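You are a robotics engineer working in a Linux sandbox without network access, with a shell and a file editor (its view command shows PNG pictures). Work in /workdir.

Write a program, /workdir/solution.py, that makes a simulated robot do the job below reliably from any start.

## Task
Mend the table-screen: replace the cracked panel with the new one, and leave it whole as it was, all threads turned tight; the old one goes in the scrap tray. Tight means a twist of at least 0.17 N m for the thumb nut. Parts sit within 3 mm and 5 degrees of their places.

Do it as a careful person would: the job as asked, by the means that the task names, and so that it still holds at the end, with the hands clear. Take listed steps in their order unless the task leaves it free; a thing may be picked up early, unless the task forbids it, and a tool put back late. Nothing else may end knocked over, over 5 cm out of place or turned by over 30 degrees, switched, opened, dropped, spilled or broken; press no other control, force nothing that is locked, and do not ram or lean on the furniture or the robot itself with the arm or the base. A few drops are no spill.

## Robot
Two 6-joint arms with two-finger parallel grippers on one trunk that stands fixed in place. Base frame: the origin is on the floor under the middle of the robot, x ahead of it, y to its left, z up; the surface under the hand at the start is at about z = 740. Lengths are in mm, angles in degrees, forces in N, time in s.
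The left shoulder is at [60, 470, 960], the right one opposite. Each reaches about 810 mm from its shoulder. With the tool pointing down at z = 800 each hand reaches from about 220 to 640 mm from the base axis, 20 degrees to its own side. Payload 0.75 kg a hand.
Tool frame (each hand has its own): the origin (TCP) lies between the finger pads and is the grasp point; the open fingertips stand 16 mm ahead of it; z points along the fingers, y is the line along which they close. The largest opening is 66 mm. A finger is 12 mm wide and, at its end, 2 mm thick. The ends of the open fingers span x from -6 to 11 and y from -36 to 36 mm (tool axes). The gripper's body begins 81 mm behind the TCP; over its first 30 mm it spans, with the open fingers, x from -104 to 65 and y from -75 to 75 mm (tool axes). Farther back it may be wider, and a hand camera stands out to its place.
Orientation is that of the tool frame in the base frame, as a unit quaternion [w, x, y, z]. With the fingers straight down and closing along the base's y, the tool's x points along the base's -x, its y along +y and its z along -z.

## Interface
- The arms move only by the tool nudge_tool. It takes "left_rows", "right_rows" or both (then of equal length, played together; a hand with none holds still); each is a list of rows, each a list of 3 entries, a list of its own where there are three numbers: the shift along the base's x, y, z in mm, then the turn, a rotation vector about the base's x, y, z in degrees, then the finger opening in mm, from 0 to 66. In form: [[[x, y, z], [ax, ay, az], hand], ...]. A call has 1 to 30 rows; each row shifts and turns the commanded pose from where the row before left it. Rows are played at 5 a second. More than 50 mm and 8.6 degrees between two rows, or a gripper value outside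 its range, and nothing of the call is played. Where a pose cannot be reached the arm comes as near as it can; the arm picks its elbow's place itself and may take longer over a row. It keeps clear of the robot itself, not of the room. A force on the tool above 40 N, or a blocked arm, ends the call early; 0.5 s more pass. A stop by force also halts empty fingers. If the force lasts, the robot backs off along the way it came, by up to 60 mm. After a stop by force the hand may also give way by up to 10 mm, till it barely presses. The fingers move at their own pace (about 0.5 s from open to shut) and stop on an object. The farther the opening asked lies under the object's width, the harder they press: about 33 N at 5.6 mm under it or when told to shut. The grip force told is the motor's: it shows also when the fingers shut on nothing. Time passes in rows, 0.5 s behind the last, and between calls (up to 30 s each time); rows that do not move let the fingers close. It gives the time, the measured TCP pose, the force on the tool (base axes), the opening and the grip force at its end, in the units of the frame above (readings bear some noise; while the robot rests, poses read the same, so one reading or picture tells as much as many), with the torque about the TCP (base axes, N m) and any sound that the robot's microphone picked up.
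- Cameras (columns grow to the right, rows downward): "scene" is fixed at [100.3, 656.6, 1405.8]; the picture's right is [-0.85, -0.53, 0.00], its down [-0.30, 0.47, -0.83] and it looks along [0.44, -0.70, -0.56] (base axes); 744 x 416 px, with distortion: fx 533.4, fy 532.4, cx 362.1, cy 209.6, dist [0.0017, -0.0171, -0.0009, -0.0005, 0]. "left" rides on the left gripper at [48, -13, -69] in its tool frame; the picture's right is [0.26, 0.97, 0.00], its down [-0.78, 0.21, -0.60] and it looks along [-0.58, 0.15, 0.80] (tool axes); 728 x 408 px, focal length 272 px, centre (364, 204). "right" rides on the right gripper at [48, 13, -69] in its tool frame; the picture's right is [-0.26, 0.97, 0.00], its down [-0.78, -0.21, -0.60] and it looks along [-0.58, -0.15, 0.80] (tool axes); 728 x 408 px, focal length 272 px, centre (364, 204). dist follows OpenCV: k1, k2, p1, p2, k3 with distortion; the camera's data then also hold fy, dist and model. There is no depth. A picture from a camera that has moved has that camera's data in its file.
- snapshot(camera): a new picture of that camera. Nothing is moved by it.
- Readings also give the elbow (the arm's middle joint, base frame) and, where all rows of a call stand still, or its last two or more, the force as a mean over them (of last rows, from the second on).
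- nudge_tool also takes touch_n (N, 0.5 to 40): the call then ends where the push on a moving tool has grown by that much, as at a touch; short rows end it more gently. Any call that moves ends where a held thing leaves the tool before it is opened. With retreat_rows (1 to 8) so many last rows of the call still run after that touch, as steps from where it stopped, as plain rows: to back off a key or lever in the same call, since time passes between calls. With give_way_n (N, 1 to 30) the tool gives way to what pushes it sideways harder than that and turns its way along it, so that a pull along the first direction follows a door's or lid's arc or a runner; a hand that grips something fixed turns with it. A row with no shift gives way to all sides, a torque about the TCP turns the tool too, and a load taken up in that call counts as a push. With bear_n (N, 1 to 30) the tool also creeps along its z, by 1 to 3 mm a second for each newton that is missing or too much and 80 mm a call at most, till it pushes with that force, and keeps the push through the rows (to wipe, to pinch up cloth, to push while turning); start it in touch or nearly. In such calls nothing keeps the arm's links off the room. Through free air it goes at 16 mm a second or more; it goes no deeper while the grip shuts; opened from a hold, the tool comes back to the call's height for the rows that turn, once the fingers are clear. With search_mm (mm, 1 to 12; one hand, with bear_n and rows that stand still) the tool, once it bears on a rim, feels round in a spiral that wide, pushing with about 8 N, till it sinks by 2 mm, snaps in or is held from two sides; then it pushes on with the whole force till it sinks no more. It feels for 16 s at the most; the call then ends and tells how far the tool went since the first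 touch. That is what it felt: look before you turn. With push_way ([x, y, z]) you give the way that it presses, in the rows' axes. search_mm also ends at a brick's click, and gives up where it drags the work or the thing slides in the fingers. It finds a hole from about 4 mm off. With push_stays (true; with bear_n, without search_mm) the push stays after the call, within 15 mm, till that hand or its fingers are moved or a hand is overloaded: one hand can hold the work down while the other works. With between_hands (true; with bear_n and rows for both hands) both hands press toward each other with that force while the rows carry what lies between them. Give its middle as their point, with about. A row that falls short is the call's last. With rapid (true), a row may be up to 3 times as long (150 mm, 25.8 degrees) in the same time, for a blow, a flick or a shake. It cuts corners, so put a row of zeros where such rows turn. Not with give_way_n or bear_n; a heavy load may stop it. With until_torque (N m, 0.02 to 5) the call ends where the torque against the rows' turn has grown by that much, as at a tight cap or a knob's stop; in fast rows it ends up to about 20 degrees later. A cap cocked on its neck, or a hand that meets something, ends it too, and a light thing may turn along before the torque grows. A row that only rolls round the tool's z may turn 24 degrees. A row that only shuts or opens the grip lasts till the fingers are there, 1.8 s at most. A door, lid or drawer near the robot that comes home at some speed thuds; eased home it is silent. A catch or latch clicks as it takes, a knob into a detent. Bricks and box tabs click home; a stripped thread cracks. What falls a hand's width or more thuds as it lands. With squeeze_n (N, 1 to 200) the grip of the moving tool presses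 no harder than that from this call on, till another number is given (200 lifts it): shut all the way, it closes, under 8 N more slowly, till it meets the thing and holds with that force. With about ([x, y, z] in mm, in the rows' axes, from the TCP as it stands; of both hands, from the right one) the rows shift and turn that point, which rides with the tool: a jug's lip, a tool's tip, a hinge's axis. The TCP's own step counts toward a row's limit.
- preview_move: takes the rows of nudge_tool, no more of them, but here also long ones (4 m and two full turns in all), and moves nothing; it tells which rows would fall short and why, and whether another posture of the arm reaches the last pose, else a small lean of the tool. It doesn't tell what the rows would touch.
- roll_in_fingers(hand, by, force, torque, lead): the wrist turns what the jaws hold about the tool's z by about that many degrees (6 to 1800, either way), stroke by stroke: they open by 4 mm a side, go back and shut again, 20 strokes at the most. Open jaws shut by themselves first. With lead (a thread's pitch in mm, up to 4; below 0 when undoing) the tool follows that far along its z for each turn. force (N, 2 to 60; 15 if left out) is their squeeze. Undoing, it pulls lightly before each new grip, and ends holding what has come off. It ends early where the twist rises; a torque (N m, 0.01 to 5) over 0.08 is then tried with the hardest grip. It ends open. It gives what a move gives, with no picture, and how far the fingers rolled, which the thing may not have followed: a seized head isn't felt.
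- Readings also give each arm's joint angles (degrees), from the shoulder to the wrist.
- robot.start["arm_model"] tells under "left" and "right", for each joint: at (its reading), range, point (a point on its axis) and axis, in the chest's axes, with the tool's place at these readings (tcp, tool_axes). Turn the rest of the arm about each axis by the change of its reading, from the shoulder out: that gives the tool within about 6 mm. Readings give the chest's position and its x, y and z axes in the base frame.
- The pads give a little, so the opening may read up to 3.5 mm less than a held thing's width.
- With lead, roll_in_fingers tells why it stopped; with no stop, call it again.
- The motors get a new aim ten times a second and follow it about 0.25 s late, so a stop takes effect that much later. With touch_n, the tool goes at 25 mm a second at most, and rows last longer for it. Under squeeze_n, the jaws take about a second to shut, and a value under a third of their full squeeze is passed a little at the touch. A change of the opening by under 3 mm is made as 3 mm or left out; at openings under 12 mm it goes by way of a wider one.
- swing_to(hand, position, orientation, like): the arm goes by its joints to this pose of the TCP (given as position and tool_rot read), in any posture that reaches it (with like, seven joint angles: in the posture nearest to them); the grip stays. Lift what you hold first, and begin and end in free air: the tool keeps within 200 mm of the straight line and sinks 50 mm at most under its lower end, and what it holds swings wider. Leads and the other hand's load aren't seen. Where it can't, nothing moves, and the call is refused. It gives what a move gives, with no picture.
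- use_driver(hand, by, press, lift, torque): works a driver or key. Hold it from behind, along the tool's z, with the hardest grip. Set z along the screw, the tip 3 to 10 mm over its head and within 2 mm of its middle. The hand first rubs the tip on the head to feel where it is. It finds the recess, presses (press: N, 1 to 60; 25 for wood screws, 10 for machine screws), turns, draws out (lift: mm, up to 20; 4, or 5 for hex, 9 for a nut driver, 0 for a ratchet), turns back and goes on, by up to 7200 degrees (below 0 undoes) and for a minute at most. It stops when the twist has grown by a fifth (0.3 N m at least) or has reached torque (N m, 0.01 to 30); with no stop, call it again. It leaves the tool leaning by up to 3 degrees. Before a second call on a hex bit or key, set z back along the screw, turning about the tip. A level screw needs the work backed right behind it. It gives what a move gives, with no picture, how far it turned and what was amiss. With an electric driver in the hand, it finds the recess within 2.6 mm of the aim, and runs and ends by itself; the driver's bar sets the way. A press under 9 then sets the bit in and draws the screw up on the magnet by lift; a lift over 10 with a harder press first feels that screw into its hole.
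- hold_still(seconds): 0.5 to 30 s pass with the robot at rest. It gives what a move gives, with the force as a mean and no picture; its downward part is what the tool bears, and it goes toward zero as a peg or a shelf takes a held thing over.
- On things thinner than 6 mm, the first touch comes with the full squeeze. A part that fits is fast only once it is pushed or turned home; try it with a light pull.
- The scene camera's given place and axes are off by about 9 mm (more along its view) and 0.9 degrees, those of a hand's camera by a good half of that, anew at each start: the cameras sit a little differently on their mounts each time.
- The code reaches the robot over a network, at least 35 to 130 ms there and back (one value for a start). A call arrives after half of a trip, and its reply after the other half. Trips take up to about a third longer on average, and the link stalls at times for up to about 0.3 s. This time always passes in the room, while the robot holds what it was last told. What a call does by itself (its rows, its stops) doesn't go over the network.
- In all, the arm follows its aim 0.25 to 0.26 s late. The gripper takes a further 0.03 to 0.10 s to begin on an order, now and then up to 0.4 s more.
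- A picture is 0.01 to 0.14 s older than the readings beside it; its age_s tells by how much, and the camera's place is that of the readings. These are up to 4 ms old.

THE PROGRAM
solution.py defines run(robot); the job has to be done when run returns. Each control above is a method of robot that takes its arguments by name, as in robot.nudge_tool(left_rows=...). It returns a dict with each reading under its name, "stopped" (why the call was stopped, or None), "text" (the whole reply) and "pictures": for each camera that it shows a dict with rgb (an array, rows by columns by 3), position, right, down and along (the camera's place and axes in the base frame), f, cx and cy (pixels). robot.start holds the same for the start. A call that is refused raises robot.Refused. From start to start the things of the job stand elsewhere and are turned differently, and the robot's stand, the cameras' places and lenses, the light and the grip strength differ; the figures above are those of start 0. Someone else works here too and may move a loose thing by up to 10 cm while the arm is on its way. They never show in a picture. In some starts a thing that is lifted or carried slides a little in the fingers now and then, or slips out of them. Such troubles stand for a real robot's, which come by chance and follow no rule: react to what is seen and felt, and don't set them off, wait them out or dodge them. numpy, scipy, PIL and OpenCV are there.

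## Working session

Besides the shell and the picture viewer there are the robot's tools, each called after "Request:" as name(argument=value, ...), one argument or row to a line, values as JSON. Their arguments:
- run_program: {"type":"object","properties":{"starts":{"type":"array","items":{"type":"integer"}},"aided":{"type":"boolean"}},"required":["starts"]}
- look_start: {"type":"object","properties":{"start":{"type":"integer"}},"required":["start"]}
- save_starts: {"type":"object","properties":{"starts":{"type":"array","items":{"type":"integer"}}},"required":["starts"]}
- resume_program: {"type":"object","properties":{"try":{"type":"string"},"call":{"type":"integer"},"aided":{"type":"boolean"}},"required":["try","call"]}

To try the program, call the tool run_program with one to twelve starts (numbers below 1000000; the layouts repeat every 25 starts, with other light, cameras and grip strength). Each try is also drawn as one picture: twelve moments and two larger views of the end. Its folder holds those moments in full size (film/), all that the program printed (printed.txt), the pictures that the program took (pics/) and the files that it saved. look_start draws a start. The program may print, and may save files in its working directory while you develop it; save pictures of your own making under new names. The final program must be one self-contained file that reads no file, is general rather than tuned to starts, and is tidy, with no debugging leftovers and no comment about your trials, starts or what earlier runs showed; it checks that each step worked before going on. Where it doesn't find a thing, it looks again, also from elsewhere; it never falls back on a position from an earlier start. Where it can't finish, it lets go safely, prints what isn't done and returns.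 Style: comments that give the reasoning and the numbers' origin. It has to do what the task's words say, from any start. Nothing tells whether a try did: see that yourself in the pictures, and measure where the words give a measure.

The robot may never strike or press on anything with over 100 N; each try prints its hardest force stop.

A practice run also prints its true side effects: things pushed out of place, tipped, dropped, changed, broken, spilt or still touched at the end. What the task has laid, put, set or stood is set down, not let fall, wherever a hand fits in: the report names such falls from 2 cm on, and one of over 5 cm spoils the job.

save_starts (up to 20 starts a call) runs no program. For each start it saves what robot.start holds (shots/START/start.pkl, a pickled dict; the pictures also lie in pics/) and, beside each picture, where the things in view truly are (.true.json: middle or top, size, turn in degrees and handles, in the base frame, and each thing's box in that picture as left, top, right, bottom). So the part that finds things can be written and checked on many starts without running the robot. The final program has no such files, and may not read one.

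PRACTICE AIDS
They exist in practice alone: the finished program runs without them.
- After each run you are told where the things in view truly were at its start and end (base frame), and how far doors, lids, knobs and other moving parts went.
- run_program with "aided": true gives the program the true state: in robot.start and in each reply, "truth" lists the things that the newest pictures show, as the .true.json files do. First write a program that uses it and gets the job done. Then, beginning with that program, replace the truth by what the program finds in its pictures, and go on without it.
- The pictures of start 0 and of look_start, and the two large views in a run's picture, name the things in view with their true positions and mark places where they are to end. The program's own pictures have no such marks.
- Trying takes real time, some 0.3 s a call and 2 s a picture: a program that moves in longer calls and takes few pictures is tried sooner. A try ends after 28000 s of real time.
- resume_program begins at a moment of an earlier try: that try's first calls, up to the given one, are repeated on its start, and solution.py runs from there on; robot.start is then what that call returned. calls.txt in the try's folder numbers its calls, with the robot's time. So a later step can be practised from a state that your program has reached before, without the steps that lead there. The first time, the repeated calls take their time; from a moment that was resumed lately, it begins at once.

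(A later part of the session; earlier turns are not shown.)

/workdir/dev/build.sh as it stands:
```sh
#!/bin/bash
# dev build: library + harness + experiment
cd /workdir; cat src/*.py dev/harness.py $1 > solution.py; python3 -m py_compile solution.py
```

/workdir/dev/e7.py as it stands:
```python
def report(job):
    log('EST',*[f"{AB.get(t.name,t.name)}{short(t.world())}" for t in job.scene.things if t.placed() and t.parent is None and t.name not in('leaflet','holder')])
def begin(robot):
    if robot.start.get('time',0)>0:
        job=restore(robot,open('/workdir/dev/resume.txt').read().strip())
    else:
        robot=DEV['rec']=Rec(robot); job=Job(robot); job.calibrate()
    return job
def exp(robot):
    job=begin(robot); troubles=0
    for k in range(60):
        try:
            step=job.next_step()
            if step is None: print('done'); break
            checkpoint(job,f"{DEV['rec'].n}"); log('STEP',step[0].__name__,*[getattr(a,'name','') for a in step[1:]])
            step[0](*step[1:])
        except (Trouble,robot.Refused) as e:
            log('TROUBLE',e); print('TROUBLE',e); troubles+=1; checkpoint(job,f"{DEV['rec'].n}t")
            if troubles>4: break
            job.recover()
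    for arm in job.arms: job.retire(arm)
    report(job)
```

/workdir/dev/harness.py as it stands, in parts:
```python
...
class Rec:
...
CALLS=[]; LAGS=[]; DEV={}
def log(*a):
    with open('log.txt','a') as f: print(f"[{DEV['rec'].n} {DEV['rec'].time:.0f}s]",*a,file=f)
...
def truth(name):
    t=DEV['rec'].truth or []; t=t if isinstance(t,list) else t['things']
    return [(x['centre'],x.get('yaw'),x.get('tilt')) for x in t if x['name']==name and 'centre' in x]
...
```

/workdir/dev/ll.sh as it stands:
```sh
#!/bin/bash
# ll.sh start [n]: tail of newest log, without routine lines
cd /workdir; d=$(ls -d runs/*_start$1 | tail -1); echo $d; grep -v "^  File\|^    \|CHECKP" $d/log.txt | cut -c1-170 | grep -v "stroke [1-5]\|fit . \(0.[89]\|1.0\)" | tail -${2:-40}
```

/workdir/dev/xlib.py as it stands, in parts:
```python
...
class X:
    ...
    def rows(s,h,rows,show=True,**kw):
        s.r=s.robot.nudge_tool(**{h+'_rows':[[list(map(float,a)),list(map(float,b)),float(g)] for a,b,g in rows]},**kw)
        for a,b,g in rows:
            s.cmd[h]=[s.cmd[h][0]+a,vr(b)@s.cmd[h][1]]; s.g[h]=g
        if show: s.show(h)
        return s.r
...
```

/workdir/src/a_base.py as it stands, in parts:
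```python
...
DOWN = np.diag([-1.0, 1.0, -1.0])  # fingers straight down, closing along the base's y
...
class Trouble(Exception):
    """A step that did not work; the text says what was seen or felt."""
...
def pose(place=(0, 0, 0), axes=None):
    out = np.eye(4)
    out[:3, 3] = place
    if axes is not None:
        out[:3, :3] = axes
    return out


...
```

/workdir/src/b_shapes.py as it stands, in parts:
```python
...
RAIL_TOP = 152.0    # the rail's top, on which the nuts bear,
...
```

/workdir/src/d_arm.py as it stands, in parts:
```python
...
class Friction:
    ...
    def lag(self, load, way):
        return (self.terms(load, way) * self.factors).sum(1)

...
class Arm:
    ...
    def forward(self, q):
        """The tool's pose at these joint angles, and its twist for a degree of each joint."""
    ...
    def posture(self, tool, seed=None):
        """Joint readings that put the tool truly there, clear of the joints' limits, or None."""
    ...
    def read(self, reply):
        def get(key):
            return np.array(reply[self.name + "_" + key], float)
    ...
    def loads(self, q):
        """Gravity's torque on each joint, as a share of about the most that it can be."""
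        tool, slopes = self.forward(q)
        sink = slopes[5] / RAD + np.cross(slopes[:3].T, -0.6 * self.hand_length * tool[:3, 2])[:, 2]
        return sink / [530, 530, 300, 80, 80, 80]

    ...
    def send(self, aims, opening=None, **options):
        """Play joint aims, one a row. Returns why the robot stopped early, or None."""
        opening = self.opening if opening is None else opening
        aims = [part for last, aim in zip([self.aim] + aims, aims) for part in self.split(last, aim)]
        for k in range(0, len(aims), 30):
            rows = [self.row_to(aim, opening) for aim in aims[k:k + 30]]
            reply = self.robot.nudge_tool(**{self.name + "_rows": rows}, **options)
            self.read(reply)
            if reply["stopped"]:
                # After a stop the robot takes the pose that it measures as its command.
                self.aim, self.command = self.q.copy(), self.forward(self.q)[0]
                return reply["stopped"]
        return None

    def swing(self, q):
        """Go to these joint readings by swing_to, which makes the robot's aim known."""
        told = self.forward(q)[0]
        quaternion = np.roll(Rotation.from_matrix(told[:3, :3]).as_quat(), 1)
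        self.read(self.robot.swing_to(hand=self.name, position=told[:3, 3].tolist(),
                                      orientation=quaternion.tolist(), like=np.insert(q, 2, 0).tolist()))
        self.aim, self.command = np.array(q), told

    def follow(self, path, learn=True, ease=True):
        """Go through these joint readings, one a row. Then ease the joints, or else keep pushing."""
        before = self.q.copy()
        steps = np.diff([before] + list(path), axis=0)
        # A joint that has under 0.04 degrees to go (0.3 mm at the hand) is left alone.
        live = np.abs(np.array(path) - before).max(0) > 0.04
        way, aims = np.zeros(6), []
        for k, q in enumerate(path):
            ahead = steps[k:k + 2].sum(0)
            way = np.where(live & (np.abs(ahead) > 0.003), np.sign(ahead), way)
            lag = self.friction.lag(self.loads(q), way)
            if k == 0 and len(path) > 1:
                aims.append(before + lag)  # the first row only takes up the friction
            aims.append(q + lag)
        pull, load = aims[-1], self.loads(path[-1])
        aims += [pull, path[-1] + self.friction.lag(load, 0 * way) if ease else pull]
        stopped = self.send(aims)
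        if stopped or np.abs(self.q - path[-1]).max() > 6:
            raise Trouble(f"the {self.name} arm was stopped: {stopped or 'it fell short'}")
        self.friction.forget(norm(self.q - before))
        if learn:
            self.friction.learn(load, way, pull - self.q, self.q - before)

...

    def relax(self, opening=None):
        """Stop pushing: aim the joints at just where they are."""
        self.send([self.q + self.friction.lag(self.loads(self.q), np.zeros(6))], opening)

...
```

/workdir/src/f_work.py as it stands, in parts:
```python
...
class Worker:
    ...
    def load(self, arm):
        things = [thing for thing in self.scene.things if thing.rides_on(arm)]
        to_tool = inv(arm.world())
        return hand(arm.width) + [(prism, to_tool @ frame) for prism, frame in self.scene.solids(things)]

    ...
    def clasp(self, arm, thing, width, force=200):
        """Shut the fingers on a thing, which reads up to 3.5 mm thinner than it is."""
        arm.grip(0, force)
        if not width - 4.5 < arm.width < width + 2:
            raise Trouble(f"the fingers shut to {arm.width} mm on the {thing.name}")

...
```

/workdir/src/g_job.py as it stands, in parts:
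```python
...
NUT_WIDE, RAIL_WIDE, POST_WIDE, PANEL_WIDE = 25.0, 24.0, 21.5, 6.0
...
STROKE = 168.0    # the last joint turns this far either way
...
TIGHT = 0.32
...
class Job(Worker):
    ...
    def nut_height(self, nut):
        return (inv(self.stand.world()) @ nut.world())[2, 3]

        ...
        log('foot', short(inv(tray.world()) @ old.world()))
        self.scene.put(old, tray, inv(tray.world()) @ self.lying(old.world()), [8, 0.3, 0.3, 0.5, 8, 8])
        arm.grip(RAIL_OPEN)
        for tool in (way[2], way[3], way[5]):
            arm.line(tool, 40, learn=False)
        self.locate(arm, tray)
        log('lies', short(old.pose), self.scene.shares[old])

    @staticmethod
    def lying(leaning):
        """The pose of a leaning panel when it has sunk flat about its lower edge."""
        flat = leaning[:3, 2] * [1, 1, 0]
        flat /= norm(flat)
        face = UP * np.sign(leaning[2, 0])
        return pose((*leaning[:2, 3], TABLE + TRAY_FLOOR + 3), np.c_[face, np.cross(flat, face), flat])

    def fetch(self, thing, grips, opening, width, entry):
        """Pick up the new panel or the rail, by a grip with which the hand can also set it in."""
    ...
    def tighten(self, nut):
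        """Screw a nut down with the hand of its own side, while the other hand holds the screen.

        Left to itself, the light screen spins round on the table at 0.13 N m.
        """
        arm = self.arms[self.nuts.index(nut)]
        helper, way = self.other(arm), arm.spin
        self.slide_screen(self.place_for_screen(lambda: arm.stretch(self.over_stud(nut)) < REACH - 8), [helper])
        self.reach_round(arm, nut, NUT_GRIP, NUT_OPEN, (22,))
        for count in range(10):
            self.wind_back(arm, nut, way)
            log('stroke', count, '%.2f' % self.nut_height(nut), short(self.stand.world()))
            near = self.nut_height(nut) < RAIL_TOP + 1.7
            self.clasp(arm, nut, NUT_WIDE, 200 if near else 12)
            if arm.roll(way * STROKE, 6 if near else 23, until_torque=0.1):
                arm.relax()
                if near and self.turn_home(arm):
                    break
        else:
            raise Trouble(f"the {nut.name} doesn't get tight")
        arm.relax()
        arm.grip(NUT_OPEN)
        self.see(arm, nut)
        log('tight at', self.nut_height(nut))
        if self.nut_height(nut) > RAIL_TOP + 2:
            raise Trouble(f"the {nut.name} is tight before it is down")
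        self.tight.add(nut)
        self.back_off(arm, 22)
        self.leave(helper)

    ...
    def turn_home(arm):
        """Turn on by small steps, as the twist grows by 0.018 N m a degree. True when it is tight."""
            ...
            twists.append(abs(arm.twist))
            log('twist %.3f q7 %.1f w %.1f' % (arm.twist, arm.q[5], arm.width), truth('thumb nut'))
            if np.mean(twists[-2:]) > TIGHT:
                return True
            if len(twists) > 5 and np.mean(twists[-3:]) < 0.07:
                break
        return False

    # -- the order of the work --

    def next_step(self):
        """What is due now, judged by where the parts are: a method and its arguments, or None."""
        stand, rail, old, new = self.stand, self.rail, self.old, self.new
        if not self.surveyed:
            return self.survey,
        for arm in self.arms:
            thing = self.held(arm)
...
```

View /workdir/runs/030_start0/film.png

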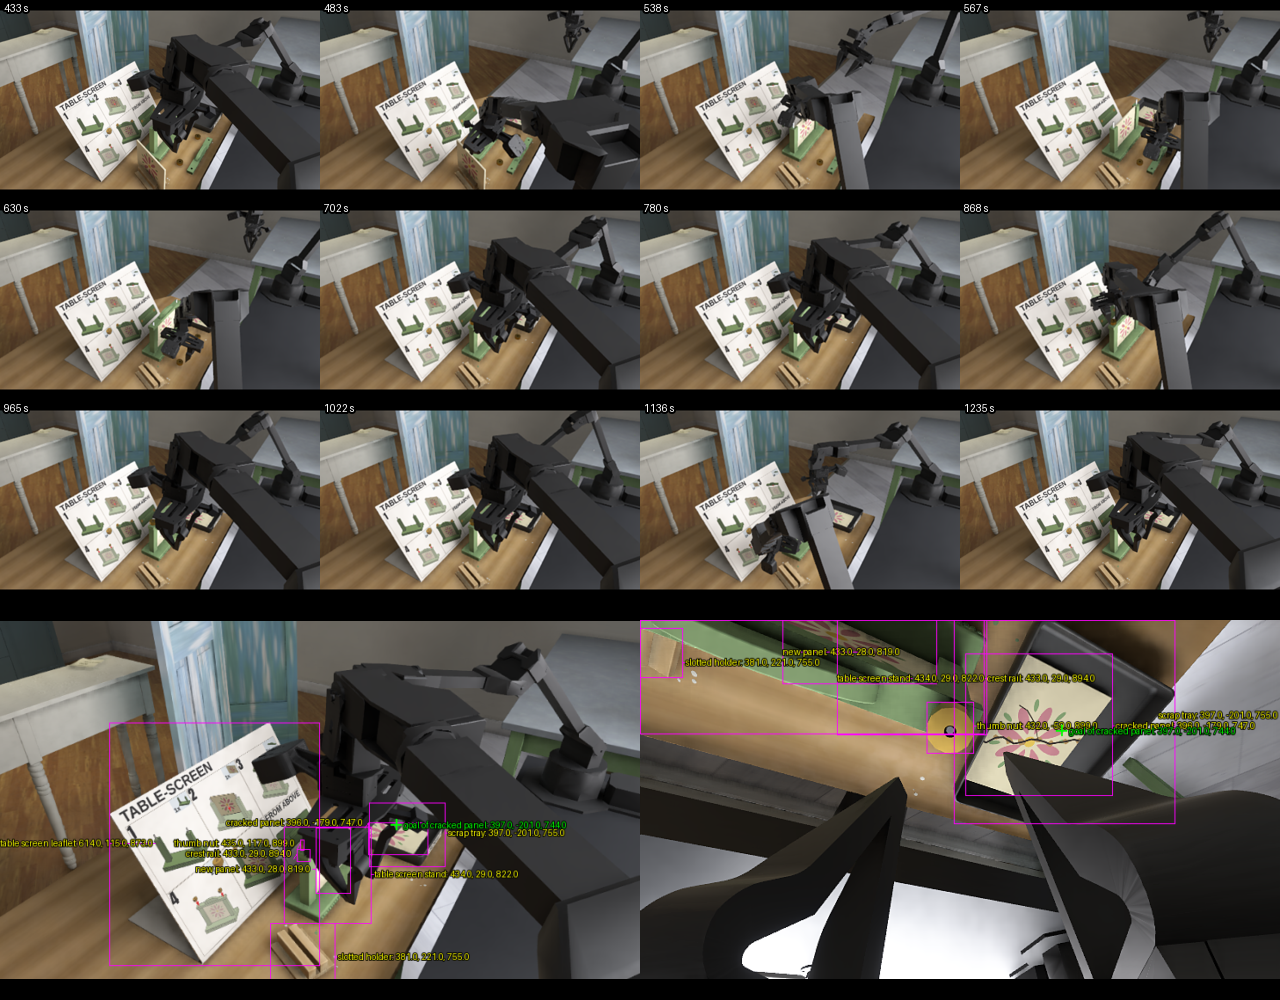

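```bash
cd /workdir && cat > dev/calls.py <<'EOF'
import pickle,sys,glob
C,_=pickle.load(open(glob.glob(f'/workdir/runs/{sys.argv[1]}*/calls.pkl')[0] if '/' not in sys.argv[1] else sys.argv[1]+'/calls.pkl','rb'))
lo,hi=int(sys.argv[2]),int(sys.argv[3])
for n,name,k,r,t in C:
    if lo<=n<=hi:
        if name=='snapshot': print(n,'snap',k['camera']); continue
        a='left' if 'left_rows' in k or k.get('hand')=='left' else 'right'
        print(n,a[0],{x[:5]:((len(y),y[-1][2]) if 'rows' in x else y) for x,y in k.items()},r[a+'_position'],r[a+'_joint angles'],r[a+'_grip_width'],r[a+'_wrist_force'],str(t)[:90])
EOF
python3 dev/calls.py 030 389 412; python3 dev/calls.py 030 443 448;  python3 dev/calls.py 030 546 572
```

```text
389 snap left
390 l {'left_': (3, 36.0)} [435.0, 120.8, 913.0] [41.5, 34.2, 0.0, 67.8, 3.8, 77.8, 167.8] 35.7 [-2.9, 3.4, -3.2] []
391 l {'left_': (1, 0.0), 'squee': 200} [434.4, 120.8, 913.7] [41.6, 34.2, 0.0, 67.6, 3.8, 78.0, 167.9] 22.4 [-4.9, 4.4, -0.5] []
392 l {'left_': (30, 0.0), 'until': 0.1} [435.0, 120.3, 914.1] [41.6, 34.2, 0.0, 67.5, 3.8, 78.1, -11.8] 22.2 [3.7, -2.0, 0.1] []
393 l {'left_': (26, 0.0), 'until': 0.1} [434.6, 120.3, 914.0] [41.6, 34.2, 0.0, 67.5, 3.8, 78.1, -167.4] 22.2 [-4.4, 2.9, 0.0] []
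394 l {'left_': (1, 36.0)} [434.9, 120.1, 914.1] [41.6, 34.2, 0.0, 67.5, 3.8, 78.0, -167.8] 36.2 [3.2, -2.7, 1.0] []
395 l {'left_': (15, 36.0)} [435.3, 119.8, 914.2] [41.6, 34.2, 0.0, 67.5, 3.8, 77.9, 167.6] 36.2 [2.0, -2.8, -0.8] []
396 snap left
397 l {'left_': (3, 36.0)} [434.7, 120.5, 913.3] [41.6, 34.2, 0.0, 67.8, 3.8, 77.8, 167.5] 36.2 [-3.0, 1.7, -1.9] []
398 l {'left_': (1, 0.0), 'squee': 200} [434.8, 120.6, 913.4] [41.6, 34.2, 0.0, 67.8, 3.8, 77.8, 167.5] 23.7 [-1.6, 2.1, 0.9] []
399 l {'left_': (30, 0.0), 'until': 0.1} [434.9, 120.6, 912.9] [41.5, 34.2, 0.0, 67.9, 3.8, 77.7, 13.2] 23.7 [4.1, -2.4, 4.0] ['stopped in row 27 (left hand): the torque grew by the amount asked; the commanded pose i
400 l {'left_': (1, 0.0)} [434.6, 120.5, 913.3] [41.6, 34.2, 0.0, 67.8, 3.8, 77.8, 13.5] 23.7 [0.6, 0.3, -7.6] []
401 l {'left_': (1, 0.0)} [434.7, 120.4, 913.5] [41.6, 34.1, 0.0, 67.8, 3.8, 77.8, 13.4] 23.7 [1.2, -0.8, -7.9] []
402 l {'left_': (1, 0.0)} [434.5, 120.4, 913.9] [41.6, 34.1, 0.0, 67.7, 3.8, 77.9, 10.2] 23.4 [-1.6, 2.3, -8.3] []
403 l {'left_': (1, 0.0)} [434.8, 120.7, 914.1] [41.5, 34.1, 0.0, 67.7, 3.8, 77.9, 7.0] 23.0 [2.3, 0.2, -6.8] []
404 l {'left_': (1, 0.0)} [435.0, 120.9, 914.4] [41.4, 34.1, 0.0, 67.7, 4.0, 77.9, 4.4] 22.7 [-0.2, 0.9, -5.8] []
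405 l {'left_': (1, 0.0)} [435.3, 121.0, 914.5] [41.4, 34.1, 0.0, 67.7, 3.9, 77.9, 2.2] 22.4 [2.4, -1.9, -4.7] []
406 l {'left_': (1, 36.0)} [435.0, 120.4, 914.9] [41.4, 34.1, 0.0, 67.6, 4.1, 77.9, 1.7] 36.5 [1.8, -1.9, -3.6] []
407 l {'left_': (8, 36.0)} [436.6, 118.3, 929.8] [41.9, 34.5, 0.0, 64.0, 3.1, 81.6, 169.4] 36.5 [-7.0, 6.6, -1.5] []
408 snap left
409 l {'left_': (8, 36.0)} [437.8, 117.4, 924.0] [41.8, 35.8, 0.0, 62.9, 3.3, 82.3, 170.3] 36.5 [-3.7, 2.4, -3.2] []
410 l {'left_': (7, 36.0)} [438.6, 117.4, 924.4] [41.7, 35.7, 0.0, 62.9, 3.4, 82.1, 170.4] 36.5 [3.9, -2.8, -0.1] []
411 l {'left_': (7, 36.0)} [439.1, 118.2, 924.9] [41.6, 35.5, 0.0, 63.1, 3.3, 82.0, 170.0] 36.5 [3.4, -4.0, -0.7] []
412 l {'left_': (1, 0.0), 'squee': 200} [439.1, 118.2, 925.1] [41.6, 35.5, 0.0, 63.1, 3.3, 82.0, 170.0] 0.0 [4.8, -4.7, -0.9] []
443 snap left
444 l {'left_': (7, 36.0)} [436.5, 119.4, 918.4] [41.6, 35.8, 0.0, 64.0, 3.4, 81.7, 170.1] 35.8 [-6.4, 6.1, -1.4] []
445 l {'left_': (3, 36.0)} [436.4, 119.1, 919.3] [41.6, 35.7, 0.0, 64.0, 3.5, 81.6, 170.1] 35.8 [0.2, 0.0, -1.2] []
446 l {'left_': (7, 36.0)} [437.0, 119.4, 924.4] [41.6, 34.9, 0.0, 64.3, 3.5, 81.4, 169.9] 35.8 [-0.5, 0.9, 0.5] []
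447 l {'left_': (1, 0.0), 'squee': 200} [435.6, 117.9, 924.6] [41.8, 34.9, 0.0, 64.3, 3.4, 81.4, 169.9] 0.0 [1.0, -1.1, 1.5] []
448 l {'left_': (1, 0.0)} [435.4, 119.0, 936.9] [41.9, 34.9, 0.0, 61.9, 3.1, 84.5, 170.8] 0.0 [-7.0, 7.5, -1.4] []
546 r {'right': (3, 36.0)} [432.3, -59.1, 911.3] [47.2, 45.0, 0.0, 48.7, 1.7, 86.0, -167.5] 36.6 [0.6, -0.2, -2.7] []
547 r {'right': (1, 0.0), 'squee': 200} [431.3, -59.1, 911.6] [47.2, 44.6, 0.0, 49.3, 1.9, 85.7, -167.5] 23.8 [-5.9, -7.4, -0.8] []
548 r {'right': (30, 0.0), 'until': 0.1} [431.6, -58.5, 910.7] [47.4, 43.7, 0.0, 51.2, 1.5, 83.6, 11.9] 23.8 [0.3, 0.2, 0.4] []
549 r {'right': (26, 0.0), 'until': 0.1} [431.4, -58.7, 910.7] [47.4, 43.7, 0.0, 51.2, 1.4, 83.7, 31.5] 23.8 [2.4, 2.5, 1.0] ['stopped in row 4 (right hand): the torque grew by the amount asked; the commanded pose i
550 r {'right': (1, 0.0)} [432.3, -58.2, 912.4] [47.4, 43.6, 0.0, 51.0, 1.4, 83.8, 30.6] 23.8 [-1.9, -1.5, -9.1] []
551 r {'right': (1, 0.0)} [432.4, -57.5, 915.4] [47.4, 43.6, 0.0, 50.5, 1.4, 84.1, 31.2] 23.8 [-2.9, -3.6, -8.2] []
552 r {'right': (1, 0.0)} [432.3, -57.3, 915.7] [47.5, 43.6, 0.0, 50.4, 1.4, 84.1, 33.4] 23.7 [-0.2, -0.5, -7.6] []
553 r {'right': (1, 0.0)} [432.2, -57.3, 915.6] [47.5, 43.6, 0.0, 50.4, 1.4, 84.1, 35.9] 23.7 [1.4, 2.5, -6.4] []
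554 r {'right': (1, 0.0)} [432.3, -57.2, 915.8] [47.5, 43.6, 0.0, 50.4, 1.4, 84.1, 38.7] 23.5 [1.4, 0.9, -6.0] []
555 r {'right': (1, 0.0)} [432.4, -57.1, 916.1] [47.6, 43.6, 0.0, 50.3, 1.1, 84.1, 42.0] 23.2 [2.0, 1.2, -6.5] []
556 r {'right': (1, 0.0)} [432.7, -57.2, 916.6] [47.6, 43.6, 0.0, 50.3, 1.1, 84.1, 45.1] 22.7 [-0.3, 0.3, -5.7] []
557 r {'right': (1, 0.0)} [432.8, -57.2, 916.8] [47.6, 43.5, 0.0, 50.3, 1.0, 84.1, 47.1] 22.4 [7.3, 7.8, -4.0] []
558 r {'right': (1, 36.0)} [432.8, -56.7, 918.0] [47.6, 43.4, 0.0, 50.3, 1.0, 84.1, 47.3] 36.5 [5.8, 5.4, -1.8] []
559 r {'right': (10, 36.0)} [435.4, -56.3, 933.6] [47.4, 45.3, 0.0, 43.7, 1.0, 89.9, -168.9] 36.5 [-8.8, -9.6, -2.6] []
560 snap right
561 r {'right': (9, 36.0)} [433.1, -53.5, 928.5] [47.7, 46.7, 0.0, 42.1, 1.1, 91.1, -170.0] 36.5 [8.9, 9.4, 2.2] []
562 l {'left_': (1, 0.0)} [448.9, 130.2, 850.2] [22.9, 35.4, 0.0, 105.1, 91.2, 54.0, 47.7] 21.8 [-0.4, 0.3, -0.5] []
563 l {'left_': (1, 0.0)} [448.9, 130.2, 850.2] [22.9, 35.4, 0.0, 105.1, 91.2, 54.0, 47.7] 21.8 [2.8, -0.8, -0.8] []
564 l {'left_': (1, 44.0)} [448.3, 129.8, 850.7] [22.9, 35.4, 0.0, 105.1, 91.2, 54.2, 47.5] 43.8 [1.5, 0.0, -1.7] []
565 l {'left_': (9, 44.0)} [446.1, 172.2, 875.7] [17.3, 30.0, 0.0, 109.3, 86.2, 58.3, 48.7] 43.8 [1.1, -0.1, -1.0] []
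566 snap left
567 l {'left_': (1, 44.0)} [446.2, 172.2, 875.9] [17.3, 30.0, 0.0, 109.3, 86.2, 58.3, 48.5] 43.8 [0.2, -0.2, -0.5] []
568 r {'right': (1, 36.0)} [437.4, -51.7, 951.1] [47.7, 49.6, 0.0, 32.4, 0.7, 98.2, -171.3] 36.5 [-8.6, -9.9, -1.0] []
569 r {'right': (1, 44.0)} [437.5, -51.3, 951.7] [47.7, 49.9, 0.0, 31.8, 0.7, 98.6, -171.5] 44.5 [-1.3, -1.5, 1.0] []
570 r {'right': (30, 44.0)} [439.3, -50.4, 973.6] [47.7, 56.1, 0.0, 15.3, 0.4, 108.9, -172.2] 44.5 [-4.2, -5.0, -0.6] []
571 r {'right': (4, 44.0)} [433.3, -55.7, 966.0] [47.7, 49.0, 0.0, 30.6, 0.7, 101.2, -167.4] 44.5 [-4.5, -4.4, -3.1] []
572 l {'left_': (1, 44.0)} [446.2, 172.0, 876.0] [17.3, 30.0, 0.0, 109.3, 86.2, 58.3, 48.5] 43.8 [4.8, -0.8, -2.4] []
```

```bash
cd /workdir && cat > dev/e9.py <<'EOF'
def exp(robot):
    robot=DEV['rec']=Rec(robot); job=Job(robot); arm=job.arms[0]; rec=robot
    def st(tag): log(tag,'q',arm.q,'aim-q',arm.aim-arm.q,rec.last['left_position'],rec.last['left_wrist_force'],CALLS[-1][4][:2])
    def raw(rows,**k):
        r=robot.nudge_tool(left_rows=rows,**k); arm.read(r); st(str(rows[0])+str(len(rows))+str(k))
    arm.swing(arm.posture(pose((430,120,1000),DOWN))); st('swing')
    Z=[[0,0,0],[0,0,0],40]
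    def wiggle():
        raw([[[0,0,10],[0,0,0],40]]*3); raw([[[0,0,-10],[0,0,0],40]]*3); raw([[[0,0,-10],[0,0,0],40]]*3); raw([[[0,0,10],[0,0,0],40]]*3)
    wiggle()
    for k in range(2):
        raw([[[0,0,0],[0,0,8*(-1)**k],40]]*10,until_torque=0.02); raw([Z]*3); wiggle()
    raw([[[0,0,-8],[0,0,0],40]]*5,touch_n=0.5); raw([Z]*3); wiggle()
    arm.swing(arm.posture(pose((430,120,1000),DOWN))); st('swing'); wiggle()
EOF
dev/build.sh dev/e9.py
```

```text
(no output)
```

Request:
run_program(
  starts=[0],
  aided=true,
)

```text
start 0: the program ran to its end; ended at 37 s after 28 calls; force stops 0; side effects: none; picture: runs/031_start0/film.png
truly, at the start (base frame, mm): new panel middle [382.0, 222.0, 807.0], turned -23.0 degrees; crest rail middle [440.0, 45.0, 894.0], turned -90.0 degrees; thumb nut middle [440.0, 133.0, 899.0], turned -90.0 degrees; thumb nut middle [440.0, -43.0, 899.0], turned -90.0 degrees; cracked panel middle [440.0, 45.0, 819.0], turned -90.0 degrees; scrap tray top [397.0, -201.0, 744.0], turned -91.0 degrees; scrap tray middle [397.0, -201.0, 755.0], turned -91.0 degrees; table screen stand middle [440.0, 45.0, 822.0], turned -90.0 degrees; slotted holder middle [382.0, 222.0, 755.0], turned -23.0 degrees; table screen leaflet middle [614.0, 115.0, 873.0], turned -90.0 degrees
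truly, at the end (base frame, mm): new panel middle [382.0, 222.0, 807.0], turned -23.0 degrees; crest rail middle [440.0, 45.0, 894.0], turned -90.0 degrees; thumb nut middle [440.0, 133.0, 899.0], turned -90.0 degrees; thumb nut middle [440.0, -43.0, 899.0], turned -90.0 degrees; cracked panel middle [440.0, 45.0, 819.0], turned -90.0 degrees; scrap tray top [397.0, -201.0, 744.0], turned -91.0 degrees; table screen stand middle [440.0, 45.0, 822.0], turned -90.0 degrees; table screen leaflet middle [614.0, 115.0, 873.0], turned -90.0 degrees; slotted holder middle [382.0, 222.0, 755.0], turned -23.0 degrees; scrap tray middle [397.0, -201.0, 755.0], turned -91.0 degrees
```

```bash
cd /workdir && cut -c1-300 runs/031_start0/log.txt | sed 's/  */ /g; s/aim-q \[[^]]*\]//'
```

```text
[1 1s] swing q [43.25 32.22 55.97 0.03 93.17 43.41]  [428.2, 123.6, 991.8] [-5.8, 6.9, -1.8] []
[2 2s] [[0, 0, 10], [0, 0, 0], 40]3{} q [43.28 33.57 47.87 -0. 99.7 43.41]  [430.1, 121.7, 1022.0] [-8.3, 8.0, -4.1] []
[3 4s] [[0, 0, -10], [0, 0, 0], 40]3{} q [43.31 33.61 54.17 -0.02 93.97 43.4 ]  [430.8, 120.7, 988.8] [6.2, -5.4, 3.7] []
[4 5s] [[0, 0, -10], [0, 0, 0], 40]3{} q [43.3 33.6 60.69 0. 87.7 43.42]  [429.7, 121.8, 954.8] [7.7, -6.9, 1.0] []
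[5 6s] [[0, 0, 10], [0, 0, 0], 40]3{} q [43.3 33.6 55.9 -0. 92.8 43.42]  [429.5, 122.0, 979.9] [0.3, 0.2, -3.4] []
[6 9s] [[0, 0, 0], [0, 0, 8], 40]10{'until_torque': 0.02} q [ 43.32 33.53 55.3 0.09 93.19 122.9 ]  [429.6, 121.2, 983.6] [-0.4, 0.1, -0.8] []
[7 10s] [[0, 0, 0], [0, 0, 0], 40]3{} q [ 43.3 33.51 55.28 0.12 93.18 123.12]  [429.7, 121.2, 983.9] [-0.2, 0.2, -2.6] []
[8 11s] [[0, 0, 10], [0, 0, 0], 40]3{} q [ 43.32 33.47 48.11 0.12 99.44 123.21]  [429.5, 121.2, 1021.6] [-7.6, 6.4, -3.6] []
[9 13s] [[0, 0, -10], [0, 0, 0], 40]3{} q [ 43.31 33.51 54.8 0.12 93.5 123.2 ]  [430.0, 120.8, 986.4] [6.8, -7.5, 2.3] []
[10 14s] [[0, 0, -10], [0, 0, 0], 40]3{} q [ 43.31 33.5 60.55 0.09 87.75 123.2 ]  [429.7, 121.2, 956.4] [6.5, -7.0, 1.7] []
[11 15s] [[0, 0, 10], [0, 0, 0], 40]3{} q [ 43.33 33.5 55.79 0.12 92.89 123.2 ]  [429.0, 121.5, 981.4] [-1.5, 1.5, -3.5] []
[12 19s] [[0, 0, 0], [0, 0, -8], 40]10{'until_torque': 0.02} q [43.32 33.41 55.32 0.1 93.1 43.61]  [429.7, 121.0, 984.6] [2.6, -2.0, 0.0] []
[13 20s] [[0, 0, 0], [0, 0, 0], 40]3{} q [43.32 33.39 55.31 0.1 93.1 43.61]  [429.7, 121.0, 984.8] [2.4, -2.1, -0.5] []
[14 21s] [[0, 0, 10], [0, 0, 0], 40]3{} q [43.32 33.4 48.17 0.09 99.27 43.61]  [430.0, 120.8, 1021.9] [-7.7, 7.6, -2.9] []
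[15 23s] [[0, 0, -10], [0, 0, 0], 40]3{} q [43.33 33.38 55.2 0.1 93.2 43.58]  [429.7, 120.9, 985.5] [8.2, -7.7, 2.9] []
[16 24s] [[0, 0, -10], [0, 0, 0], 40]3{} q [43.35 33.39 60.56 0.1 87.58 43.59]  [429.9, 120.5, 957.3] [7.0, -5.6, 1.8] []
[17 25s] [[0, 0, 10], [0, 0, 0], 40]3{} q [43.33 33.35 56.21 0.1 92.48 43.58]  [429.1, 121.5, 980.4] [-1.1, 1.4, -4.0] []
[18 26s] [[0, 0, -8], [0, 0, 0], 40]5{'touch_n': 0.5} q [43.36 33.32 56.22 0.03 92.21 43.59]  [429.6, 120.9, 980.6] [0.3, -0.3, -0.5] ["stopped in row 1 (left hand): the force on the tool changed by as much as was asked; the commanded pose now lies on the 
[19 27s] [[0, 0, 0], [0, 0, 0], 40]3{} q [43.36 33.32 56.22 0.05 92.22 43.4 ]  [429.6, 120.9, 980.6] [1.6, -0.5, 0.9] []
[20 28s] [[0, 0, 10], [0, 0, 0], 40]3{} q [43.34 33.32 50.18 0.01 97.78 43.3 ]  [429.7, 121.2, 1012.2] [-6.7, 6.7, -3.4] []
[21 30s] [[0, 0, -10], [0, 0, 0], 40]3{} q [43.38 33.31 56.48 0.02 91.97 43.33]  [429.6, 120.8, 979.4] [6.5, -6.2, 1.5] []
[22 31s] [[0, 0, -10], [0, 0, 0], 40]3{} q [43.36 33.31 62.11 -0.01 86.29 43.33]  [428.9, 121.9, 950.0] [5.1, -5.7, 1.5] []
[23 32s] [[0, 0, 10], [0, 0, 0], 40]3{} q [43.38 33.3 57.1 0.02 91.39 43.33]  [429.4, 121.0, 976.2] [-3.2, 2.7, -2.4] []
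[24 33s] swing q [43.37 33.29 55.4 0. 93.1 43.3 ]  [429.5, 121.2, 985.3] [-4.4, 3.8, -2.9] []
[25 34s] [[0, 0, 10], [0, 0, 0], 40]3{} q [43.39 33.32 48.16 -0.01 99.54 43.39]  [429.2, 121.3, 1022.6] [-8.9, 8.0, -4.0] []
[26 35s] [[0, 0, -10], [0, 0, 0], 40]3{} q [43.39 33.44 54.33 -0.01 93.82 43.39]  [430.2, 120.3, 989.5] [5.0, -4.7, 2.8] []
[27 36s] [[0, 0, -10], [0, 0, 0], 40]3{} q [43.39 33.4 60.28 0.01 87.99 43.31]  [429.6, 120.7, 958.7] [5.5, -5.3, 1.2] []
[28 37s] [[0, 0, 10], [0, 0, 0], 40]3{} q [43.4 33.39 55.47 0.01 93.07 43.39]  [429.3, 121.0, 984.0] [-2.7, 1.5, -2.8] []
```

```bash
cd /workdir && python3 - <<'EOF'
p='src/d_arm.py'; s=open(p).read()
s=s.replace('''        """Play joint aims, one a row. Returns why the robot stopped early, or None."""''','''        """Play joint aims, one a row."""''')
s=s.replace('''                # After a stop the robot takes the pose that it measures as its command.
                self.aim, self.command = self.q.copy(), self.forward(self.q)[0]
                return reply["stopped"]
        return None
''','''                # A stop leaves the robot's aim unknown; a swing to where the arm is sets it anew.
                self.swing(self.at_ease())
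                raise Trouble(f"the {self.name} arm was {reply['stopped']}")
''')
s=s.replace('''        stopped = self.send(aims)
        if stopped or np.abs(self.q - path[-1]).max() > 6:
            raise Trouble(f"the {self.name} arm was stopped: {stopped or 'it fell short'}")
''','''        self.send(aims)
        if np.abs(self.q - path[-1]).max() > 6:
            self.swing(self.at_ease())
            raise Trouble(f"the {self.name} arm fell short")
''')
a=s.index('    def relax(self'); 
s=s[:a]+'''    def at_ease(self):
        """The aim at which the joints stay where they are, and push on nothing."""
        return self.q + self.friction.lag(self.loads(self.q), np.zeros(6))

    def relax(self):
        self.send([self.at_ease()])

    def grip(self, opening, force=None):
        self.send([self.aim], opening, **({} if force is None else {"squeeze_n": force}))

    def roll(self, to):
        """Turn the last joint alone, so that friction holds the rest of the arm where it is."""
        start, by = self.aim.copy(), to - self.aim[5]
        count = max(1, int(np.ceil(abs(by) / 23)))
        self.send([start + [0, 0, 0, 0, 0, by * (k + 1) / count] for k in range(count)])
'''
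open(p,'w').write(s)
p='src/g_job.py'; s=open(p).read()
s=s.replace('''            near = self.nut_height(nut) < RAIL_TOP + 1.7
            self.clasp(arm, nut, NUT_WIDE, 200 if near else 12)
            if arm.roll(way * STROKE, 6 if near else 23, until_torque=0.1):
                arm.relax()
                if near and self.turn_home(arm):
                    break
''','''            if self.nut_height(nut) > RAIL_TOP + 1.7:
                self.clasp(arm, nut, NUT_WIDE, 12)
                arm.roll(way * STROKE)
            elif self.turn_home(arm, nut):
                break
''')
a=s.index('    @staticmethod\n    def turn_home'); b=s.index('    # -- the order of the work --')
s=s[:a]+'''    def turn_home(self, arm, nut):
        """One stroke, step by step, with a look at the twist after each. True if the nut got tight.

        Once the nut bears on the rail, the twist grows by up to 0.02 N m a degree.
        """
        self.clasp(arm, nut, NUT_WIDE)
        last, step = 0.0, 3.0
        while arm.spin * arm.aim[5] + step < STROKE:
            arm.roll(arm.aim[5] + arm.spin * step)
            twist = abs(arm.twist)
            if twist > 0.1: log('twist %.3f q7 %.1f w %.1f' % (arm.twist, arm.q[5], arm.width), truth('thumb nut'))
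            if min(twist, last) > TIGHT - 0.03 and twist + last > 2 * TIGHT:
                return True
            last, step = twist, np.clip((TIGHT - twist) / 0.022, 1.5, 2 * step)
        return False

'''+s[b:]
open(p,'w').write(s)
EOF
grep -n "relax(\|\.roll(\|\.send(" src/*.py; echo /workdir/runs/030_start0/ck_353.pkl > dev/resume.txt; dev/build.sh dev/e7.py; python3 - <<'EOF'
import pickle
C,_=pickle.load(open('runs/031_start0/calls.pkl','rb')); print([t for n,_,_,_,t in C if n==18])
EOF
```

```text
src/b_shapes.py:24:        following = np.roll(outline, -1, 0)
src/b_shapes.py:28:        side = np.roll(outline, -1, 0) - outline
src/b_shapes.py:31:        self.corners = np.roll(np.r_[np.c_[outline, np.full(n, low)],
src/b_shapes.py:33:        self.normals = np.roll(np.r_[np.c_[outward, np.zeros(n)], [[0, 0, -1], [0, 0, 1]]],
src/d_arm.py:139:        told = pose(get("position"), Rotation.from_quat(np.roll(get("tool_rot"), -1)).as_matrix())
src/d_arm.py:183:        quaternion = np.roll(Rotation.from_matrix(told[:3, :3]).as_quat(), 1)
src/d_arm.py:204:        self.send(aims)
src/d_arm.py:273:    def relax(self):
src/d_arm.py:274:        self.send([self.at_ease()])
src/d_arm.py:277:        self.send([self.aim], opening, **({} if force is None else {"squeeze_n": force}))
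src/d_arm.py:283:        self.send([start + [0, 0, 0, 0, 0, by * (k + 1) / count] for k in range(count)])
src/g_job.py:181:        arm.relax()
src/g_job.py:195:        arm.relax()
src/g_job.py:270:        arm.roll(-way * STROKE)
src/g_job.py:287:            arm.roll(way * STROKE)
src/g_job.py:458:        arm.relax()
src/g_job.py:492:        arm.roll(-arm.spin * STROKE)
src/g_job.py:512:            arm.roll(arm.spin * STROKE)
src/g_job.py:513:            arm.relax()
src/g_job.py:537:                arm.roll(way * STROKE)
src/g_job.py:542:        arm.relax()
src/g_job.py:560:            arm.roll(arm.aim[5] + arm.spin * step)
src/g_job.py:615:            arm.relax()
[["stopped in row 1 (left hand): the force on the tool changed by as much as was asked; the commanded pose now lies on the row's line, as far along as the tool got"]]
```

Request:
resume_program(
  try="runs/030_start0",
  call=353,
  aided=true,
)

```text
start 0: the program ran to its end; ended at 1084 s after 233 calls; force stops 0; side effects: none; picture: runs/032_start0/film.png
truly, at the start (base frame, mm): new panel middle [382.0, 222.0, 807.0], turned -23.0 degrees; crest rail middle [440.0, 45.0, 894.0], turned -90.0 degrees; thumb nut middle [440.0, 133.0, 899.0], turned -90.0 degrees; thumb nut middle [440.0, -43.0, 899.0], turned -90.0 degrees; cracked panel middle [440.0, 45.0, 819.0], turned -90.0 degrees; scrap tray top [397.0, -201.0, 744.0], turned -91.0 degrees; scrap tray middle [397.0, -201.0, 755.0], turned -91.0 degrees; table screen stand middle [440.0, 45.0, 822.0], turned -90.0 degrees; slotted holder middle [382.0, 222.0, 755.0], turned -23.0 degrees; table screen leaflet middle [614.0, 115.0, 873.0], turned -90.0 degrees
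truly, at the end (base frame, mm): new panel middle [434.0, 30.0, 819.0], turned -91.0 degrees; crest rail middle [435.0, 31.0, 894.0], turned -91.0 degrees; thumb nut middle [436.0, 119.0, 899.0], turned 147.0 degrees; thumb nut middle [433.0, -57.0, 899.0], turned 153.0 degrees; cracked panel middle [396.0, -179.0, 747.0], turned -1.0 degrees; scrap tray top [397.0, -201.0, 744.0], turned -91.0 degrees; slotted holder middle [381.0, 221.0, 755.0], turned -23.0 degrees; scrap tray middle [397.0, -201.0, 755.0], turned -91.0 degrees
done
```

```bash
cd /workdir && dev/ll.sh 0 60
```

```text
runs/032_start0
[353 782s] STEP tighten left thumb nut
[360 804s]   fit r 0.79 screen:0.95/15 rail:0.56/9 nutR:0.70/5 s1.0 screen(433.9,29.4,739.6|0.1 0.1 -1.0)
[375 827s] stroke 0 154.86 (433.8,29.7,739.6|0.1 -0.1 -1.7)
[469 925s] twist -0.136 q7 19.6 w 23.7 [([435.0, 120.0, 900.0], 162.0, 0), ([433.0, -56.0, 903.0], -90.0, 0)]
[471 926s] twist -0.195 q7 0.6 w 22.2 [([437.0, 118.0, 900.0], 156.0, 0), ([434.0, -58.0, 903.0], -90.0, 0)]
[472 927s] twist -0.216 q7 -5.1 w 22.1 [([437.0, 118.0, 899.0], 153.0, 0), ([434.0, -58.0, 903.0], -90.0, 0)]
[473 928s] twist -0.282 q7 -9.5 w 22.1 [([437.0, 118.0, 899.0], 150.0, 0), ([434.0, -58.0, 903.0], -90.0, 0)]
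[474 929s] twist -0.282 q7 -11.2 w 22.1 [([437.0, 118.0, 899.0], 149.0, 0), ([434.0, -58.0, 903.0], -90.0, 0)]
[475 930s] twist -0.303 q7 -12.8 w 22.1 [([437.0, 118.0, 899.0], 148.0, 0), ([434.0, -58.0, 903.0], -90.0, 0)]
[476 930s] twist -0.372 q7 -14.3 w 22.1 [([437.0, 118.0, 899.0], 147.0, 0), ([435.0, -58.0, 903.0], -90.0, 0)]
[479 932s] tight at 152.13074113592074
[484 939s] STEP tighten right thumb nut
[490 962s]   fit l 0.75 screen:0.80/10 rail:0.67/9 nutL:0.78/11 s4.2 screen(432.2,25.9,739.6|-0.3 0.0 -1.3)
[501 981s] stroke 0 155.33 (433.5,28.9,739.6|-0.2 0.1 -0.6)
[566 1055s] twist -0.131 q7 21.9 w 23.8 [([435.0, 118.0, 899.0], 147.0, 0), ([433.0, -58.0, 899.0], 167.0, 0)]
[567 1056s] twist -0.254 q7 29.8 w 23.8 [([435.0, 118.0, 899.0], 147.0, 0), ([433.0, -58.0, 899.0], 160.0, 0)]
[568 1057s] twist -0.235 q7 33.0 w 23.8 [([435.0, 118.0, 899.0], 147.0, 0), ([432.0, -58.0, 900.0], 159.0, 0)]
[570 1058s] twist -0.125 q7 45.1 w 22.2 [([436.0, 118.0, 900.0], 147.0, 0), ([434.0, -58.0, 900.0], 159.0, 0)]
[571 1059s] twist -0.295 q7 53.0 w 22.1 [([436.0, 118.0, 900.0], 147.0, 0), ([433.0, -58.0, 900.0], 158.0, 0)]
[572 1060s] twist -0.274 q7 54.3 w 22.1 [([436.0, 118.0, 899.0], 147.0, 0), ([433.0, -58.0, 900.0], 158.0, 0)]
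[573 1061s] twist -0.260 q7 56.4 w 22.1 [([436.0, 118.0, 899.0], 147.0, 0), ([433.0, -58.0, 900.0], 157.0, 0)]
[574 1062s] twist -0.304 q7 59.0 w 22.2 [([436.0, 118.0, 899.0], 147.0, 0), ([433.0, -58.0, 900.0], 155.0, 0)]
[575 1062s] twist -0.322 q7 60.3 w 22.2 [([436.0, 119.0, 899.0], 147.0, 0), ([433.0, -57.0, 900.0], 154.0, 0)]
[576 1063s] twist -0.368 q7 61.8 w 22.2 [([436.0, 119.0, 899.0], 147.0, 0), ([433.0, -57.0, 900.0], 153.0, 0)]
[579 1065s] tight at 152.13925161141094
[584 1072s]   fit l 0.71 screen:0.61/16 rail:1.00/8 nutL:0.65/11 s2.7 screen(431.5,27.4,739.8|-0.1 0.0 -1.6)
[586 1084s] EST screen(431.5,27.4,739.8|-0.1 0.0 -1.6) tray(396.0,-202.7,739.6|0.1 0.1 178.8)
```

```bash
cd /workdir && dev/build.sh dev/e7.py
```

```text
(no output)
```

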